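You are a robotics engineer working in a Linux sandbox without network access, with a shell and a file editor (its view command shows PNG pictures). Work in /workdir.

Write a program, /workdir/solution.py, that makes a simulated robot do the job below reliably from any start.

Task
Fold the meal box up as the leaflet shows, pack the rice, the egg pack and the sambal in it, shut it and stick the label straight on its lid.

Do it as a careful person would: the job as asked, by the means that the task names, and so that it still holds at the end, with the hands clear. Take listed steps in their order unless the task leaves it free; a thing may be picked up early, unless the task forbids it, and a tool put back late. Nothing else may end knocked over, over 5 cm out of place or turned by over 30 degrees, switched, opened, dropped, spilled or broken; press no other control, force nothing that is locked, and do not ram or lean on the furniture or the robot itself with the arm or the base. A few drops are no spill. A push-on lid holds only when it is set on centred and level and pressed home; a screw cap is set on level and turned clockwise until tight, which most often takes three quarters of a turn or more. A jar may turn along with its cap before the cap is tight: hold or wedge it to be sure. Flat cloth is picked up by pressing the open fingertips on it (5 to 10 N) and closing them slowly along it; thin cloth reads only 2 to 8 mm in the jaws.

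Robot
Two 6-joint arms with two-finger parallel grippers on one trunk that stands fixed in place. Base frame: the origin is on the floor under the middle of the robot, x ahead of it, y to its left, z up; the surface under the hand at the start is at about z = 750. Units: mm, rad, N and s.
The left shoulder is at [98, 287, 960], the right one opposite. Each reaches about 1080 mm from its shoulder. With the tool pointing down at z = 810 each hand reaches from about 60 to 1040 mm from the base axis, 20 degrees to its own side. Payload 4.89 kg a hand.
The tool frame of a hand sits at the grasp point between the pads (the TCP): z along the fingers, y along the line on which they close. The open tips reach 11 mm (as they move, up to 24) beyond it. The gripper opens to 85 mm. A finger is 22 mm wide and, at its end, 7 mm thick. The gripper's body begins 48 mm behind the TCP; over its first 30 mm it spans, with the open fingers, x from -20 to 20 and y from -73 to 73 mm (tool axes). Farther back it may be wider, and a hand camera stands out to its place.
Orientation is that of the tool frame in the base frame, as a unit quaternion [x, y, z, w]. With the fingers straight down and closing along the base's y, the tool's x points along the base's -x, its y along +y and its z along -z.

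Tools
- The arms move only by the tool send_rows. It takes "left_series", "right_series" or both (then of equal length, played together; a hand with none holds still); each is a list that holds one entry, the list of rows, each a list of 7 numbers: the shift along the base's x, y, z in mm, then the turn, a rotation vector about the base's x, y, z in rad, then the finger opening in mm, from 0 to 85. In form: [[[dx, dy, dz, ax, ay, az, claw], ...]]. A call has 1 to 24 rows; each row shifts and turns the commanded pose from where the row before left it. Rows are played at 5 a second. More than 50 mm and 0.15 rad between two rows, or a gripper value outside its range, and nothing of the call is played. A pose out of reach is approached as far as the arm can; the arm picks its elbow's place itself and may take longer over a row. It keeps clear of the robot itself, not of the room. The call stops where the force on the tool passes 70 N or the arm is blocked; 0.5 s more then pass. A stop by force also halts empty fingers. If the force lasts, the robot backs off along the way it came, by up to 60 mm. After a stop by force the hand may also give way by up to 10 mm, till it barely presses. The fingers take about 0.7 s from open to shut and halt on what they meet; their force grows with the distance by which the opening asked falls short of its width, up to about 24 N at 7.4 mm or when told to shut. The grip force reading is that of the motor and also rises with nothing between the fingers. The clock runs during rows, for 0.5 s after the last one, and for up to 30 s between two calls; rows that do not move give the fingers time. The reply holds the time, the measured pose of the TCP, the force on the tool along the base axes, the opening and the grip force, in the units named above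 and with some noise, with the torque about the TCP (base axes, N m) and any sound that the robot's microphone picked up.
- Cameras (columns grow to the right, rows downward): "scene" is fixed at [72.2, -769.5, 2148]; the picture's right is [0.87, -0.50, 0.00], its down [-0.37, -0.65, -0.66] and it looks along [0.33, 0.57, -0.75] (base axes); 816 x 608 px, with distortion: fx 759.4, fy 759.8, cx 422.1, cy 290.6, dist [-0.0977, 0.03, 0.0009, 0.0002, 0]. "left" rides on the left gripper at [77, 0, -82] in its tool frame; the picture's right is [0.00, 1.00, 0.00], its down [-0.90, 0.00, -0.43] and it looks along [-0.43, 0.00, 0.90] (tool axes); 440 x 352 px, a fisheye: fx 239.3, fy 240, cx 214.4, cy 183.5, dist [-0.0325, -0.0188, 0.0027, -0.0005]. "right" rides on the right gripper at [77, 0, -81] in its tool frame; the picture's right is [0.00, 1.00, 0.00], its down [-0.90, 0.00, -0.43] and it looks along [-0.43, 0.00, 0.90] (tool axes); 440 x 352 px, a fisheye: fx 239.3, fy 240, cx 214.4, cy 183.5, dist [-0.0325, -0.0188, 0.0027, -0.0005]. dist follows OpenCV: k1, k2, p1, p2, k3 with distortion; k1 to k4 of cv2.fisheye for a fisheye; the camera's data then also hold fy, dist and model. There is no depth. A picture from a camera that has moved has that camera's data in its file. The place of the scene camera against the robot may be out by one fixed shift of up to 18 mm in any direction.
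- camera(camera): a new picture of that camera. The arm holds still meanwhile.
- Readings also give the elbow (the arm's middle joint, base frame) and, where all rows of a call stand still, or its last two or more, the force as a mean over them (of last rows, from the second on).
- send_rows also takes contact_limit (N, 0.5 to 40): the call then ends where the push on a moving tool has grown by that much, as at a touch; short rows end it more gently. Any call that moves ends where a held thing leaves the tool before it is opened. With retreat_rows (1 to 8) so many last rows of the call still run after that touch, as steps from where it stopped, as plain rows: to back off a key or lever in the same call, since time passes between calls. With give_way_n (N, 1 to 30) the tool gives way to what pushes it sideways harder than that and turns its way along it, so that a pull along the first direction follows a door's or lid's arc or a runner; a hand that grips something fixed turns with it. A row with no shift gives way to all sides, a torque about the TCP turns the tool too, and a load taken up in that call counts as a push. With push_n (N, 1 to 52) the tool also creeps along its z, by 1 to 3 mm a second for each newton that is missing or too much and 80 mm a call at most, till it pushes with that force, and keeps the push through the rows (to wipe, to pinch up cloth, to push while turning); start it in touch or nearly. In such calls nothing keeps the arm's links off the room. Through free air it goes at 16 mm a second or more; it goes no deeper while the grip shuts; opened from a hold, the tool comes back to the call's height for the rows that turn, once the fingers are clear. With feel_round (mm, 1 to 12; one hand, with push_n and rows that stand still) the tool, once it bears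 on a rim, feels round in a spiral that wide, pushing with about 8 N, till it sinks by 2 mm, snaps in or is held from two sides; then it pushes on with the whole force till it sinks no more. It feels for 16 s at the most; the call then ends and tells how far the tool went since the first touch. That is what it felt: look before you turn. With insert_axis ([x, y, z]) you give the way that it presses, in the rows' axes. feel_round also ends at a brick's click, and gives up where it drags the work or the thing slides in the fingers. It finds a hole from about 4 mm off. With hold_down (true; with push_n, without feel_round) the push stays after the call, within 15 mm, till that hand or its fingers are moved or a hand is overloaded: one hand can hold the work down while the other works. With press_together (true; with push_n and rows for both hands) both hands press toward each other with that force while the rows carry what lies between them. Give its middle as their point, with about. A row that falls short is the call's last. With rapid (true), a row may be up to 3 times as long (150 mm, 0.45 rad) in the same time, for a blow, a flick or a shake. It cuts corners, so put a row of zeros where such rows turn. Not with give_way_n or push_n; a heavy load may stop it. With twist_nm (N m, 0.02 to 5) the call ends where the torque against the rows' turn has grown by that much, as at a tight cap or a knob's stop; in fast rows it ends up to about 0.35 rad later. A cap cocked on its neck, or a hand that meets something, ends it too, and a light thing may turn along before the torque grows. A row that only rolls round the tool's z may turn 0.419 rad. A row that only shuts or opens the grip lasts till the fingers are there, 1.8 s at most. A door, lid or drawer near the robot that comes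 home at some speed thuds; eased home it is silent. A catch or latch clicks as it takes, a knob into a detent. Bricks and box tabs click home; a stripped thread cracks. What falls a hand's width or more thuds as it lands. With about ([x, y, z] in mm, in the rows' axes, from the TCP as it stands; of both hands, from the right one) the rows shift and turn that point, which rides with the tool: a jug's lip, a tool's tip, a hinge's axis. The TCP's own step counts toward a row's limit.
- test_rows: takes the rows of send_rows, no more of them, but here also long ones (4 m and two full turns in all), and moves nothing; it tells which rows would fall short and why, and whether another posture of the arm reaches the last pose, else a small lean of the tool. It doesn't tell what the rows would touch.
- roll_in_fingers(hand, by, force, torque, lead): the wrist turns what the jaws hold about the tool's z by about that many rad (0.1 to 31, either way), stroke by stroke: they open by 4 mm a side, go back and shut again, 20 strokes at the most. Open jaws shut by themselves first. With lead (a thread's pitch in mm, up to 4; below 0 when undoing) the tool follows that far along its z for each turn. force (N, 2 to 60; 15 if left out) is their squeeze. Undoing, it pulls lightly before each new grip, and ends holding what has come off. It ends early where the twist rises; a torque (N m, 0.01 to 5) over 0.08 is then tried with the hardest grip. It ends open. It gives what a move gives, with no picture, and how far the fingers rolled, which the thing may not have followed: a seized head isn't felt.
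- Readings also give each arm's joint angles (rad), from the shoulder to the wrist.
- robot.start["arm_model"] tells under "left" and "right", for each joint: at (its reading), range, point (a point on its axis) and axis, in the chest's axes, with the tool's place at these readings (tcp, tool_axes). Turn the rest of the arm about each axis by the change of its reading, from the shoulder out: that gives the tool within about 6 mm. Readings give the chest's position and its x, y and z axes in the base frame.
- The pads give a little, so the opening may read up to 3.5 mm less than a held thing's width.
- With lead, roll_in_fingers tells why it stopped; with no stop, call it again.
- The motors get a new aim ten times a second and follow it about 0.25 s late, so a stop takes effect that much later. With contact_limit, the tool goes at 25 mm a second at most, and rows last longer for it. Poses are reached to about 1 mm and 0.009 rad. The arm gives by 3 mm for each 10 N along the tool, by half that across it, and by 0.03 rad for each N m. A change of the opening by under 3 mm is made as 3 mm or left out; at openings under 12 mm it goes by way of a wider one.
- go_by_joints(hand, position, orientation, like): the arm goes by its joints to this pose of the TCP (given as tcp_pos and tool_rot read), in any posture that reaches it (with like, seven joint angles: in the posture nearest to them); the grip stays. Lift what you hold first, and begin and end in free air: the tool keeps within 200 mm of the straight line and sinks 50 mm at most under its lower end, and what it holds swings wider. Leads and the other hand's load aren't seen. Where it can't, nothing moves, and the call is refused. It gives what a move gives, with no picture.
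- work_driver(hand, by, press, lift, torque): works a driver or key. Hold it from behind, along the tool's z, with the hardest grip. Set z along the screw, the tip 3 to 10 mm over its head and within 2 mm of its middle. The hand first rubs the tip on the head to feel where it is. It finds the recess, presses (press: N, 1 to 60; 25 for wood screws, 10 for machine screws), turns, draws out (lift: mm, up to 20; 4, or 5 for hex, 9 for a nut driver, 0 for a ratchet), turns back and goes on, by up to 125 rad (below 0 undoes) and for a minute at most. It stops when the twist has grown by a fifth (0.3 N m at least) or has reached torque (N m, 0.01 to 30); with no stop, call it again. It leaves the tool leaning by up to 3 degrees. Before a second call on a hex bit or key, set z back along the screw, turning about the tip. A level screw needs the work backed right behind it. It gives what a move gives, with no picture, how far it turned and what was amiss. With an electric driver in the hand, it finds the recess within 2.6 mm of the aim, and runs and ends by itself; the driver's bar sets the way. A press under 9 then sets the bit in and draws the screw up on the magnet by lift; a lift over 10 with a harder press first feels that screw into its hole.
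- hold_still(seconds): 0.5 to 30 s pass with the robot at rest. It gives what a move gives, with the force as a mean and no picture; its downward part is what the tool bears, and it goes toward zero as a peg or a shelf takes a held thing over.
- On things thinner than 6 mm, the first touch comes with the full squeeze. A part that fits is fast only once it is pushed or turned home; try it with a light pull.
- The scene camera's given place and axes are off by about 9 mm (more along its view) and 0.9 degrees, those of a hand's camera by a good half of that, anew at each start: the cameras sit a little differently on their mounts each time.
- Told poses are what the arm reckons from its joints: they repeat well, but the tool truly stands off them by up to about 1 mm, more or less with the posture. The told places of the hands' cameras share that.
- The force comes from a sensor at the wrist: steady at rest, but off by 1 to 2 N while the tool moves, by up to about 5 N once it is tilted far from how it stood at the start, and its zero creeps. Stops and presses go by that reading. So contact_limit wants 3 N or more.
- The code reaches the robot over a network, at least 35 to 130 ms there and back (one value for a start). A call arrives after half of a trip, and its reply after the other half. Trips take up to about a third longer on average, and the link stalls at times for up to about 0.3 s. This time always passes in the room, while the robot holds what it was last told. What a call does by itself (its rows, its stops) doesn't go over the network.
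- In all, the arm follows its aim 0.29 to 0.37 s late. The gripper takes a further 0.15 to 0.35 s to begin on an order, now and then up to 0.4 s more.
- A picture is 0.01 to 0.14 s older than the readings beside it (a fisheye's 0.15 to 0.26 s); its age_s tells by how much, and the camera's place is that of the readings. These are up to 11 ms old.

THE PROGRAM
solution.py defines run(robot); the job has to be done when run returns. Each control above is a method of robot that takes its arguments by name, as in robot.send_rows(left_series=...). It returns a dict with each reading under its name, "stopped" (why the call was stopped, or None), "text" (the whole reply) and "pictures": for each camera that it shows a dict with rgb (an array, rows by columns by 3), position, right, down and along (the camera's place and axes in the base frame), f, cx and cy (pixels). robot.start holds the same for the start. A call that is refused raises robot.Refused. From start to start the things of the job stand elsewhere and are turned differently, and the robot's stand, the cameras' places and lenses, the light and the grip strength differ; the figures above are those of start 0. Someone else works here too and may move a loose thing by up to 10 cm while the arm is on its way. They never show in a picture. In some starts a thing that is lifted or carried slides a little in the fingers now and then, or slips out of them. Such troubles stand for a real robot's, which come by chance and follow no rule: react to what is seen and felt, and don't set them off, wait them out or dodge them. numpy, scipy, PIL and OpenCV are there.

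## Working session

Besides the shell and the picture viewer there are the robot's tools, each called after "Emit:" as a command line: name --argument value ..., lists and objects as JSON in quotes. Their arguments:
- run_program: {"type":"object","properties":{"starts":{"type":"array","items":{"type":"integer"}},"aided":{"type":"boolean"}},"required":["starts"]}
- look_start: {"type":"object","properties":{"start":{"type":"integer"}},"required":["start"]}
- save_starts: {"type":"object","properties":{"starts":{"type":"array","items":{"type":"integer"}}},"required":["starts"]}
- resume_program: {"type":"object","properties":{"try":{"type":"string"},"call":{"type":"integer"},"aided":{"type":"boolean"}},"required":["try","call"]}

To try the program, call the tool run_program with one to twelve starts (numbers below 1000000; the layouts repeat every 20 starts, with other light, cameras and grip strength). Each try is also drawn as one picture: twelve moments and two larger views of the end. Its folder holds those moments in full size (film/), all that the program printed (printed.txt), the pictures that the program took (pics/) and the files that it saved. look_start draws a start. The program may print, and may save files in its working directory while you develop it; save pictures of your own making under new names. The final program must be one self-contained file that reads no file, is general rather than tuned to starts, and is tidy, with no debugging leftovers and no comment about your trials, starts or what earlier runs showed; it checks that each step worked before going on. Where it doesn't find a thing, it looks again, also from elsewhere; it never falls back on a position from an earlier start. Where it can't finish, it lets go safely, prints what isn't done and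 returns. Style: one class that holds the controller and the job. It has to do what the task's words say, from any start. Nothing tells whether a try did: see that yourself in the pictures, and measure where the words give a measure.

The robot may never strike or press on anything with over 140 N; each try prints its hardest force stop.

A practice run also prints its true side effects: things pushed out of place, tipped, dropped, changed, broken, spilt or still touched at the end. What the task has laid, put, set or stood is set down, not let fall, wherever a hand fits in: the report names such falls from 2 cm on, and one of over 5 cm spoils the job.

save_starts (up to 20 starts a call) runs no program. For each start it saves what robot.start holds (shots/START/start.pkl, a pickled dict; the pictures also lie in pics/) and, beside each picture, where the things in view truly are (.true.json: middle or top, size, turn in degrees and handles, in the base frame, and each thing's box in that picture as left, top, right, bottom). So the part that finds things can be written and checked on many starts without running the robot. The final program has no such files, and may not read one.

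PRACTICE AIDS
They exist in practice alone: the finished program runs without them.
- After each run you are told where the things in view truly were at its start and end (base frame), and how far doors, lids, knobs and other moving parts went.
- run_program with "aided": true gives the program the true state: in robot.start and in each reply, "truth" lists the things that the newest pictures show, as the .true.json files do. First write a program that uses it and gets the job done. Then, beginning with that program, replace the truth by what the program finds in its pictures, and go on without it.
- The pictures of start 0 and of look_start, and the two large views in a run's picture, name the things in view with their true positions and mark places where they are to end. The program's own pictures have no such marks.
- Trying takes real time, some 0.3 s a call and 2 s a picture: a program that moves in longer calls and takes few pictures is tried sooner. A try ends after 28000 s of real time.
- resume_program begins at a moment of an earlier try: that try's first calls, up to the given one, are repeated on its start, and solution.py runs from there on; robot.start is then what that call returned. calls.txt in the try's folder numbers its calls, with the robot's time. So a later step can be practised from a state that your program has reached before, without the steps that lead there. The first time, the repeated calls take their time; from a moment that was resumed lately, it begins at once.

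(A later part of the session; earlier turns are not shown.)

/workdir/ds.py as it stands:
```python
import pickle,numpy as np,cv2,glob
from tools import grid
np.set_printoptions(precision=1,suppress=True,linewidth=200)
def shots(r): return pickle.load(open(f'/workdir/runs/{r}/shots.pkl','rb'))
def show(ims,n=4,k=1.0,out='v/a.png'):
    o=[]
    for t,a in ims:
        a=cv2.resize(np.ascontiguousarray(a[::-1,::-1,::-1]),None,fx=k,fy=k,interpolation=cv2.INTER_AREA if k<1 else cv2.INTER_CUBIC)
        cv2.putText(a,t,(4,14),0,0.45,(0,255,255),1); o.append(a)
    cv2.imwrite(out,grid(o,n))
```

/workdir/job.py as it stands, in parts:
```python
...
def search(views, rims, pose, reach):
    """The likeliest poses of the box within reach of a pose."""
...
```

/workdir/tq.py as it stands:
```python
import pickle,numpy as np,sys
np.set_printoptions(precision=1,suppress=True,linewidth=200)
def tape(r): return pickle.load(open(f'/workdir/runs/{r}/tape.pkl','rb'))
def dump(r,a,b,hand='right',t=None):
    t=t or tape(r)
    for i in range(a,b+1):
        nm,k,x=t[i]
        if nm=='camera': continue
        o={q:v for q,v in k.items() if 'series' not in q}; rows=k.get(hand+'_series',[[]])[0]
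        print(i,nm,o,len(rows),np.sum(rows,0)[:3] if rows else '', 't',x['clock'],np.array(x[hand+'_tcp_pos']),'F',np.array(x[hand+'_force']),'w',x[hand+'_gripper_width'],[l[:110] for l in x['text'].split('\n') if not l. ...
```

```bash
cd /workdir; awk '/^done lock the right/{p=1} p' runs/056_start23/log.txt | sed 's/ t=[0-9]*//' | cut -c1-250; echo; awk '/^done pack the rice/{p=1} /^done pack the egg/{p=0} p' runs/056_start36/log.txt | cut -c1-250;  echo; awk '/^done pack the rice/{p=1} /^done pack the egg/{p=0} p' runs/056_start38/log.txt | cut -c1-250; for k in 20 22 23 26 27 29 30 31 33 36 38 39; do echo -n "$k "; grep -o " G[A-Za-z]*=[-0-9]*/[-0-9na]*" runs/056_start$k/log.txt | tr -d '\n' | sed 's/ G/ /g'; echo; done
```

```text
done lock the right wall #280 L0.87/4 GRout=90/90 | box[-0.1 -1. 0.4 0.]
Frice #285 <rice err[1.6 1.5] -0.7> <rice err[1.1 0.7] -0.1> |l [-127.9 376.7 90.1] F[-1 1 -1] w68 |r [-11.6 -240.7 230.3] F[0 1 0] w85 | 
Frice #287 <rice err[0.7 0.4] 0.3> |l [-128.8 375.5 50.3] F[-1 1 0] w68 | 
at rice #288 |l [-128.7 375.1 19.6] F[-1 1 -1] w68 | 
gripped #289 |l [-128.6 377.2 13.4] F[-1 1 -1] w48 | 
placed #294 L0.64/1 |l [13.7 52. 16.9] F[0 0 -1] w48 | B=89 F=89 rice[12.2 50.4 21. 179.7 22.]
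packed #296 |l [-40.1 -0.1 190.5] F[0 0 -1] w85 | rice[12. 51.4 13. 180.7 0.]
done pack the rice #302 L0.98/1 <rice err[2.1 1.] -0.3> L0.84/1 | 
Fegg pack #307 <egg err[0.9 1.5] -0.8> <egg err[0.7 1.6] 0.0> |l [-39.7 375.6 89.6] F[-1 1 0] w66 | 
Fegg pack #309 <egg err[0.4 1.5] 0.1> |l [-39.6 375.5 49.8] F[-1 1 -1] w66 | 
at egg pack #310 |l [-40.3 375.3 19.3] F[-1 1 0] w66 | 
gripped #311 |l [-40.3 377.2 13.3] F[-1 1 0] w48 | egg [645. 428. 768. -101. 0.]
placed #316 L0.97/2 |l [19.5 -52.1 17.5] F[1 -2 0] w48 |r [-9. -239.4 229.9] F[-1 1 0] w85 | egg [16.4 -50. 22. 179.5 22.]
packed #318 |l [-40.2 -0.1 190.7] F[0 0 -1] w85 | egg [16.6 -51. 13. 180.5 0.]
done pack the egg pack #324 L0.98/1 <egg err[2.8 -1.] -0.6> L0.92/1 | 
Fsambal #329 <samb err[-0.6 0.9] 0.0> <samb err[1. -0.] 0.0> |l [37.5 374.8 90.2] F[-1 -1 0] w65 | 
Fsambal #331 <samb err[-0.1 0.] 0.0> |l [39.6 373.9 50.] F[-1 0 0] w65 | 
at sambal #332 |l [38. 373.6 19.8] F[0 0 0] w65 | 
gripped #333 |l [38.1 373.7 13.8] F[0 0 0] w47 | samb[723. 413. 767. -101. 0.]
placed #338 L0.70/2 |l [-29.3 -12.2 29.7] F[0 0 1] w47 | box[-0.8 0.9 0.4 0.] samb[-28.8 -12.4 33. -89.6 1.]
packed #340 |l [-39.8 0.5 189.8] F[0 0 0] w85 | samb[-30. -11.6 22. -96.6 36.]
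aborted the sambal does not show in the box #343 L0.95/2 <samb None> |l [-24.8 -1.2 229.4] F[0 0 -1] w85 | box[-0.2 -1. 0.1 0.]
Fsambal #362 L0.93/1 L0.99/2 <samb None> <samb None> <samb None> <samb err[49.4 -35.2] 0.0> <samb None> |l [30.4 -37.2 100.] F[1 0 39] w66 | F=87 Rtop=87 Rin=92 lid=70 tuck=3 Rwing=-1 B=84 box[16. 2. -2.1 43.] rice[40.6 53. 37. 177.9 43.] egg [40.3 -
aborted the sambal has been moved #362 | 
aborted the sambal is not to be seen #378 L0.90/10 L0.97/7 <samb None> <samb None> <samb None> <samb None> |l [-78. 370.5 287.8] F[0 0 -1] w85 |r [0.8 -240.9 229.1] F[0 1 0] w85 | Rtop=86 tuck=-1 Rin=94 lid=35 box[-0.4 -0.6 0.2 0.] rice[18.8 52.6 13.
aborted the sambal is not to be seen #394 L0.90/1 L0.98/1 <samb None> <samb None> <samb None> <samb None> |r [-9.1 -239.4 230.6] F[-1 1 0] w85 | 
end #401 L0.89/1 |l [-10.9 238.4 230.7] F[0 -1 0] w85 | Ltop=86 Lin=94

done pack the rice #278 t=432 L0.92/0 <rice err[1.9 -0.6] 0.3> L0.89/1 | 
Fegg pack #283 t=440 <egg err[0.3 -0.8] 0.5> <egg err[1.1 0.4] 0.1> |l [-31.5 295.5 89.1] F[0 1 1] w66 |r [-9.6 -239.3 230.7] F[1 0 1] w85 | 
Fegg pack #285 t=442 <egg err[0.6 0.7] 1.2> |l [-30.8 297. 48.8] F[0 0 1] w66 | 
at egg pack #286 t=444 |l [-30.8 297. 19.] F[0 0 1] w66 | 
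gripped #287 t=446 |l [-30.2 295.1 12.9] F[1 0 1] w48 | egg [605. 274. 769. 106. 0.]
aborted the egg pack is not held well #292 t=453 L0.76/2e[-2.5 0.1 0.3] |l [9. -39.5 117.] F[0 1 1] w0 |r [-12.4 -240.7 230.6] F[0 0 0] w85 | box[-2.5 0.1 0.3 0.] egg [604. 276. 768. 122. 0.]
Fegg pack #307 t=476 L0.89/3 L0.92/1 <egg None> <egg err[0.5 -0.9] -0.3> <egg err[0.9 -0.2] -0.5> |l [-28.4 299. 87.8] F[0 1 1] w66 |r [-9.7 -238.2 230.1] F[1 0 1] w85 | box[-0. 1.3 -0.1 0.]
Fegg pack #309 t=477 <egg err[0.1 0.4] -1.7> |l [-28. 300.3 48.2] F[0 0 1] w66 | 
at egg pack #310 t=480 |l [-28.4 301. 18.2] F[0 0 0] w66 | 
gripped #311 t=482 |l [-27.6 299.2 12.2] F[0 0 1] w48 | egg [605. 276. 768. 121. 0.]
placed #316 t=493 L0.70/3e[-2.6 -0.9 0.2] |l [19.9 -51.4 15.8] F[0 0 1] w48 | box[-2.6 -0.9 0.2 0.] egg [19.7 -49.3 22. -178.8 22.]
packed #318 t=497 |l [-40.5 0.1 190.3] F[0 0 0] w85 | egg [19.7 -51.3 13. -180.8 0.]

done pack the rice #345 t=561 L0.95/1 <rice err[0.2 -0.7] 0.2> L0.68/2 | 
Fegg pack #350 t=570 <egg err[-0.9 -0.9] -0.8> <egg err[-0.2 -1.1] -0.5> |l [69. 308.4 89.7] F[-1 0 1] w66 |r [-8.2 -239.5 230.3] F[-1 1 -1] w85 | 
Fegg pack #352 t=571 <egg err[1.4 -0.3] 0.2> |l [69.3 308.5 49.1] F[0 0 1] w66 | egg [696. 339. 768. 109. 0.]
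aborted the egg pack has been moved #352 t=571 | 
Fegg pack #364 t=589 L0.79/1 <egg err[0.3 -0.3] 0.3> <egg err[0.3 -1.4] 0.8> |l [99.3 321.2 89.] F[0 0 1] w66 |r [-11.7 -240. 230.2] F[-1 0 -1] w85 | 
Fegg pack #366 t=591 <egg err[1.2 -0.6] 0.4> |l [98.5 320.4 49.3] F[-1 0 1] w66 | 
at egg pack #367 t=593 |l [100. 320.8 19.1] F[-1 0 1] w66 | 
gripped #368 t=596 |l [100.6 318.8 13.1] F[-1 0 1] w48 | egg [697. 339. 768. 109. 0.]
placed #373 t=607 L0.64/0 |l [19.5 -51.3 17.2] F[0 0 0] w48 | egg [18. -49.7 22. -180.4 22.]
packed #375 t=611 |l [-40.1 0.1 189.8] F[-1 0 0] w85 | egg [19. -51.7 13. -179.4 0.]
20  B=30/31 B=85/153 B=85/153 F=-2/0 F=15/19 F=85/85 Rbe=85/85 Rfe=85/87 Lbe=85/84 Lfe=85/86 F=85/90 B=88/86 Lin=20/20 Lout=92/90 Rin=18/20 Rout=95/90 Lwing=85/86 Rwing=85/86 tuck=30/47 lid=90/91
22  B=30/32 B=85/152 B=85/152 F=18/19 F=85/85 Rbe=85/85 Rfe=85/86 Lbe=85/84 Lfe=88/86 F=85/86 B=85/74 B=85/74 Lin=18/20 Lout=95/90 Rin=20/20 Rout=92/90 Lwing=85/85 Rwing=82/85 tuck=18/47 tuck=80/61 lid=90/91
23  B=30/31 B=88/152 B=88/152 F=18/19 F=82/85 B=85/83 Rbe=85/86 Rfe=85/87 B=75/75 Lbe=85/86 Lfe=85/86 F=85/89 B=88/76 Lin=18/20 Lout=90/90 Rin=18/20 Rout=90/90
26  B=30/32 B=85/151 B=85/151 F=18/19 F=85/85 Rbe=85/86 Rfe=85/86 B=75/74 Lbe=85/85 Lfe=85/86 F=85/91 B=85/74 B=85/74 Lin=20/20 Lout=92/90 B=88/88 Rin=18/20 Rout=92/90 Lwing=90/86 Rwing=82/85 tuck=42/47 lid=90/91
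27  B=30/32 B=85/153 B=85/153 F=0/0 F=20/19 F=85/85 Rbe=85/84 Rfe=85/87 B=75/76 Lbe=85/85 Lfe=85/86 F=85/90 B=88/76 B=88/76 Lin=18/20 Lout=92/90 B=88/87 Rin=20/20 Rout=90/90 Lwing=85/85 Rwing=78/87 tuck=48/47 lid=90/91
29  B=30/32 B=85/152 B=85/152 F=18/19 F=85/85 Rbe=85/86 Rfe=85/87 Lbe=85/86 Lfe=85/87 F=85/88 B=88/75 Lin=18/20 Lout=90/90 B=88/88 Rin=18/20 Rout=95/90 Lwing=85/87 Rwing=88/86 tuck=25/47 lid=90/91
30  B=32/32 B=85/152 B=85/152 F=20/19 F=85/85 Rbe=85/85 Rfe=85/86 B=75/75 Lbe=85/84 Lfe=88/87 F=85/90 B=88/76 Lin=18/20 Lout=90/90 Rin=20/20 Rout=90/90 Lwing=88/87 Rwing=85/86 tuck=50/47 lid=90/91
31  B=32/31 B=88/154 B=88/154 F=18/20 F=82/84 Rbe=85/85 Rfe=88/87 B=78/77 Lbe=85/84 Lfe=85/86 F=82/91 B=88/76 B=88/76 Lin=20/20 Lout=90/90 Rin=20/20 Rout=88/90 Lwing=85/87 Rwing=92/84 tuck=38/46 lid=85/91
33  B=30/31 B=85/152 B=85/152 F=18/19 F=85/85 Rbe=85/86 Rfe=85/87 B=75/74 Lbe=85/86 Lfe=85/86 F=85/90 B=88/74 B=88/74 Lin=18/20 Lout=92/90 B=88/87 Rin=18/20 Rout=90/90 Lwing=85/86 Rwing=82/86 tuck=45/47 lid=90/91
36  B=30/32 B=85/152 B=85/152 F=20/20 F=85/85 Rbe=90/83 Rfe=88/87 Lbe=85/86 Lfe=90/87 F=85/90 B=88/75 Lin=18/20 Lout=95/90 B=88/88 Rin=18/20 Rout=95/90 Lwing=85/85 Rwing=85/86 tuck=25/47 lid=90/91
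38  B=32/30 B=90/153 B=90/153 F=0/0 F=0/0 F=-2/0 F=20/20 F=85/85 Rbe=85/85 Rfe=85/88 B=78/77 Lbe=85/86 Lfe=85/87 F=85/90 B=90/78 Lin=20/20 Lout=92/90 B=90/88 Rin=20/20 Rout=92/90 Lwing=85/85 Rwing=90/85 tuck=45/46 lid=85/91
39  B=30/31 B=85/153 B=85/153 F=20/20 F=85/85 Rbe=85/87 Rfe=85/87 Lbe=88/86 Lfe=85/87 F=85/90 B=88/75 B=88/75 Lin=18/19 Lout=90/90 B=88/88 Rin=20/20 Rout=95/90 Lwing=85/86 Rwing=78/85 tuck=28/46 lid=90/91
```

```bash
cd /workdir; for k in 20 22 23 26 27 29 30 31 33 36 38 39; do echo "$k"; grep "^placed" runs/056_start$k/log.txt | sed 's/ t=[0-9]*//; s/|r [^|]*//; s/box\[[^]]*\]//; s/placed #[0-9]*//' | cut -c1-190; done
```

```text
20
 L0.84/1 |l [14.9 52.4 16.2] F[0 0 -1] w48 | B=89 rice[14.5 51. 21. 0. 22.]
 L1.00/1 |l [19.5 -51.1 18.3] F[0 1 -1] w48 | egg [17.5 -49.6 23. 0.9 22.]
 L0.87/4 |l [-27.6 -10.1 21.4] F[1 0 0] w47 |  samb[-26.7 -10.3 26. 90.9 0.]
22
 L0.73/1 |l [14.3 53.1 17.4] F[0 0 -1] w48 | rice[13.5 50.8 22. 179.8 22.]
 L0.96/1 |l [19.2 -50. 22.2] F[-2 -1 0] w48 | egg [16.7 -50.1 22. 179.6 22.]
 L0.99/0 |l [-27.7 -10.1 21.6] F[-1 -1 2] w47 | egg [18.2 -52.2 13. -179.4 0.] samb[-27.3 -9.7 26. -90.4 0.]
23
 L0.64/1 |l [13.7 52. 16.9] F[0 0 -1] w48 | B=89 F=89 rice[12.2 50.4 21. 179.7 22.]
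 L0.97/2 |l [19.5 -52.1 17.5] F[1 -2 0] w48 | egg [16.4 -50. 22. 179.5 22.]
 L0.70/2 |l [-29.3 -12.2 29.7] F[0 0 1] w47 |  samb[-28.8 -12.4 33. -89.6 1.]
26
 L0.95/1 |l [14.4 53.1 16.7] F[1 1 -1] w48 | B=89 rice[14.3 51.3 22. 0.1 22.]
 L0.93/0 |l [20. -50.7 17.4] F[0 1 1] w48 | egg [20.4 -48.7 23. 0.1 22.]
 L0.93/1 |l [-29.1 -11.1 8.6] F[0 0 1] w47 | samb[-27.3 -11.5 13. -90. 0.]
27
 L0.63/1 |l [15.7 53.2 18.2] F[0 -1 -1] w48 | F=89 rice[14.6 52.2 22. 179.6 22.]
 L0.68/1 |l [19.9 -52.1 17.7] F[0 -2 -1] w48 | egg [18.4 -50.1 22. 180.5 22.]
 L0.75/1 |l [-29. -11.1 9.] F[0 -2 0] w47 | samb[-26.3 -11.3 13. 89.4 1.]
29
 L0.82/3 |l [13.9 52.4 17.8] F[-1 1 -2] w48 |  rice[13.4 50.5 23. 0.4 22.]
 L0.91/1 |l [20.1 -52.3 16.9] F[1 0 1] w48 | egg [18.8 -50.4 22. 0.3 22.]
 L0.93/1 |l [-28.8 -11.5 7.9] F[0 1 0] w47 | samb[-29.2 -11.3 13. -89.7 0.]
30
 L0.82/1 |l [15.3 53.1 17.2] F[-1 0 -1] w48 | B=89 F=89 rice[14.4 51.8 21. 0.2 22.]
 L0.86/1 |l [20.8 -51.1 18.3] F[-1 0 1] w48 | egg [19.4 -49.3 23. 0.1 22.]
 L0.76/1 |l [-28.3 -11.8 7.2] F[0 0 0] w47 | samb[-27.1 -12.2 13. -89.9 0.]
31
 L0.79/1 |l [16. 53.4 17.1] F[1 0 -1] w48 | rice[15.2 51.4 21. -0.3 22.]
 L0.93/1 |l [18.9 -52.4 16.2] F[1 1 -1] w48 | egg [20.4 -50. 22. -0.1 22.]
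 L0.81/1 |l [-29.2 -10.5 8.9] F[0 1 1] w47 |  samb[-28.2 -10.7 13. 90. 0.]
33
 L0.87/1 |l [15.4 52.1 17.5] F[0 0 -1] w48 | rice[13.4 50.5 22. 0.9 22.]
 L0.91/1 |l [20.6 -51.9 17.] F[-1 0 1] w48 | egg [17.9 -48.4 22. -0. 22.]
 L0.84/2 |l [-28.9 -10.4 8.2] F[0 0 0] w47 |  samb[-29.7 -10.3 13. -91.6 1.]
36
 L0.83/1 |l [14.8 50.5 20.7] F[1 0 0] w48 | rice[15. 49.9 22. -179.5 22.]
 L0.70/3e[-2.6 -0.9 0.2] |l [19.9 -51.4 15.8] F[0 0 1] w48 |  egg [19.7 -49.3 22. -178.8 22.]
 L0.88/2 |l [-28.9 -10.6 7.8] F[0 0 0] w47 | samb[-28.4 -10.8 13. 90. 0.]
38
 L0.62/1 |l [14.7 52.3 16.] F[0 0 0] w48 | rice[16.6 51. 21. -180.4 22.]
 L0.64/0 |l [19.5 -51.3 17.2] F[0 0 0] w48 | egg [18. -49.7 22. -180.4 22.]
 L0.58/0 |l [-29.5 -11.6 7.8] F[-1 0 0] w47 | samb[-26.9 -11.2 13. 89.5 0.]
39
 L0.60/1 |l [16.3 52.3 17.8] F[0 0 -1] w48 | rice[15.9 50.9 22. -179.9 22.]
 L0.62/2 |l [19.3 -49.4 20.5] F[0 -1 1] w48 | B=89  egg [20.4 -48.8 22. 178.8 22.]
 L0.61/1 |l [-29.8 -9.9 8.3] F[0 0 0] w47 | egg [24. -50.4 13. -178.3 0.] samb[-26.8 -9.1 13. 89.7 0.]
```

```bash
cd /workdir; python - <<'E'
from tq import *
import re
for r in ('056_start26','056_start20','056_start31','056_start39'):
    t=tape(r); last=None; print(r,[ (l.split()[0],re.search(r'#(\d+)',l)[1]) for l in open(f'runs/{r}/log.txt') if l.startswith(('scooped','pinched','turned','peeled'))])
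    for i,(nm,k,x) in enumerate(t):
        for q in x.get('truth',[]):
            if q['name']=='label feeder' and (last is None or np.abs(np.r_[q['centre'],q['yaw']]-last).max()>0.9):
                last=np.r_[q['centre'],q['yaw']]; print('  ',i,last,q['tilt'])
dump('056_start26',426,433)
dump('056_start36',286,292,'left')
E
ls runs/056_start26/pics | tail -40 | head -20; ls runs/056_start23/pics | tail -50 | grep png | head -20
```

```text
056_start26 [('scooped', '428'), ('pinched', '429'), ('turned', '430'), ('peeled', '432')]
   0 [ 538. -331.  787.  -92.] 0
   431 [ 540. -331.  791.  -92.] 3
   432 [ 514. -332.  787.  -94.] 0
056_start20 [('scooped', '419'), ('pinched', '420'), ('turned', '421'), ('peeled', '423')]
   3 [ 710. -204.  787.  -94.] 0
   422 [ 712. -205.  791.  -94.] 3
   423 [ 698. -205.  787.  -95.] 0
056_start31 [('scooped', '442'), ('pinched', '443'), ('turned', '444'), ('peeled', '446')]
   3 [ 661. -427.  787.  -84.] 0
   445 [ 663. -427.  790.  -84.] 2
   446 [ 614. -435.  787.  -85.] 0
056_start39 [('scooped', '416'), ('pinched', '417'), ('turned', '418'), ('peeled', '420')]
   0 [ 585. -434.  787.  -88.] 0
   419 [ 586. -434.  791.  -88.] 4
   420 [ 581. -435.  787.  -88.] 0
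426 send_rows {} 5 [-56.4 -12.7   1.2] t 650.2 [ 444.2 -360.4  897.4] F [ 2.1 -1.1  1.9] w 36.5 []
428 send_rows {} 10 [ 20.   -0.8 -35. ] t 653.2 [ 464.3 -361.2  862.1] F [ 1.8 -1.7  1.3] w 36.5 []
429 send_rows {} 3 [0. 0. 0.] t 655.3 [ 463.  -361.4  865.8] F [-4.3 -1.6 11.3] w 0.3 []
430 send_rows {} 6 [19.2 -0.8  4.8] t 657.2 [ 483.9 -362.   871.2] F [ 0.1  1.3 10.3] w 0.3 []
431 send_rows {} 9 [ 3.  -0.1 15. ] t 659.7 [ 487.7 -362.2  877.7] F [  4.3   1.8 -14.7] w 0.8 []
432 send_rows {} 5 [17.  -0.7 85. ] t 661.4 [ 503.7 -363.6  967.3] F [-0.4 -1.1 -0.3] w 0.3 []
433 send_rows {} 7 [ 71.  275.4 -19.9] t 663.5 [574.1 -87.9 947.2] F [ 2.2 -2.9  1.5] w 0.3 []
286 send_rows {'contact_limit': 4} 3 [ -0.7   0.3 -30. ] t 444.0 [603.6 279.7 785.7] F [0.3 0.3 0.9] w 66.4 []
287 send_rows {} 2 [0. 0. 0.] t 446.3 [603.6 279.7 785.8] F [0.5 0.2 0.6] w 47.9 []
288 send_rows {} 13 [  2.1 -62.2 112.6] t 447.7 [603.3 274.6 896.4] F [0.6 0.5 0.1] w 0.0 ['stopped in row 4 (left hand): the held thing left the tool; the commanded pose is now the measured one']
289 send_rows {} 10 [  1.5 -56.8   1.5] t 450.5 [604.  218.  898.3] F [0.8 0.6 0.8] w 0.0 []
292 send_rows {} 6 [  38.5 -269.8  -10. ] t 452.6 [642.5 -52.1 888.2] F [0.2 0.8 0.6] w 0.0 []
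444_left.json
444_left.png
445_right.json
445_right.png
447_left.json
447_left.png
448_right.json
448_right.png
451_left.json
451_left.png
452_right.json
452_right.png
454_left.json
454_left.png
455_right.json
455_right.png
466_left.json
466_left.png
467_right.json
467_right.png
386_right.png
393_left.png
394_right.png
396_left.png
397_right.png
399_left.png
401_left.png
403_left.png
406_left.png
413_left.png
414_right.png
416_left.png
417_right.png
419_left.png
421_left.png
423_left.png
429_left.png
430_right.png
432_left.png
433_right.png
```

```bash
cd /workdir; python - <<'E'
from tq import *
from ds import show
t=tape('056_start26')
ims=[(str(i),list(x['pictures'].values())[0]['rgb']) for i,(nm,k,x) in enumerate(t) if nm=='camera' and 418<i<460]
show(ims[:9],3,1.2)
print([q for q in t[0][2]['truth'] if 'label' in q['name']])
E
grep -n "peel" -B3 -A25 job_046.py | sed -n 1,10p; ls runs | tail -45 | head -35 | tr '\n' ' '
```

```text
[{'name': 'label', 'centre': [501.0, -329.0, 825.0], 'size': [100.0, 92.0, 0.0], 'yaw': -92.0, 'tilt': 0, 'foot_top_z': [824.0, 826.0]}, {'name': 'label feeder', 'centre': [538.0, -331.0, 787.0], 'size': [120.0, 118.0, 75.0], 'yaw': -92.0, 'tilt': 0, 'foot_top_z': [750.0, 825.0]}]
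039_start0 040_start0 041_start0 042_start0 043_start0 044_start0 045_start0 046_start0 047_start0 048_start0 049_start0 050_start0 051_start0 051_start100 051_start20 051_start40 051_start60 051_start80 052_start0 053_start3 054_start0 054_start1 054_start11 054_start13 054_start14 054_start16 054_start18 054_start19 054_start3 054_start6 054_start7 054_start9 055_start13 056_start20 056_start22 
```

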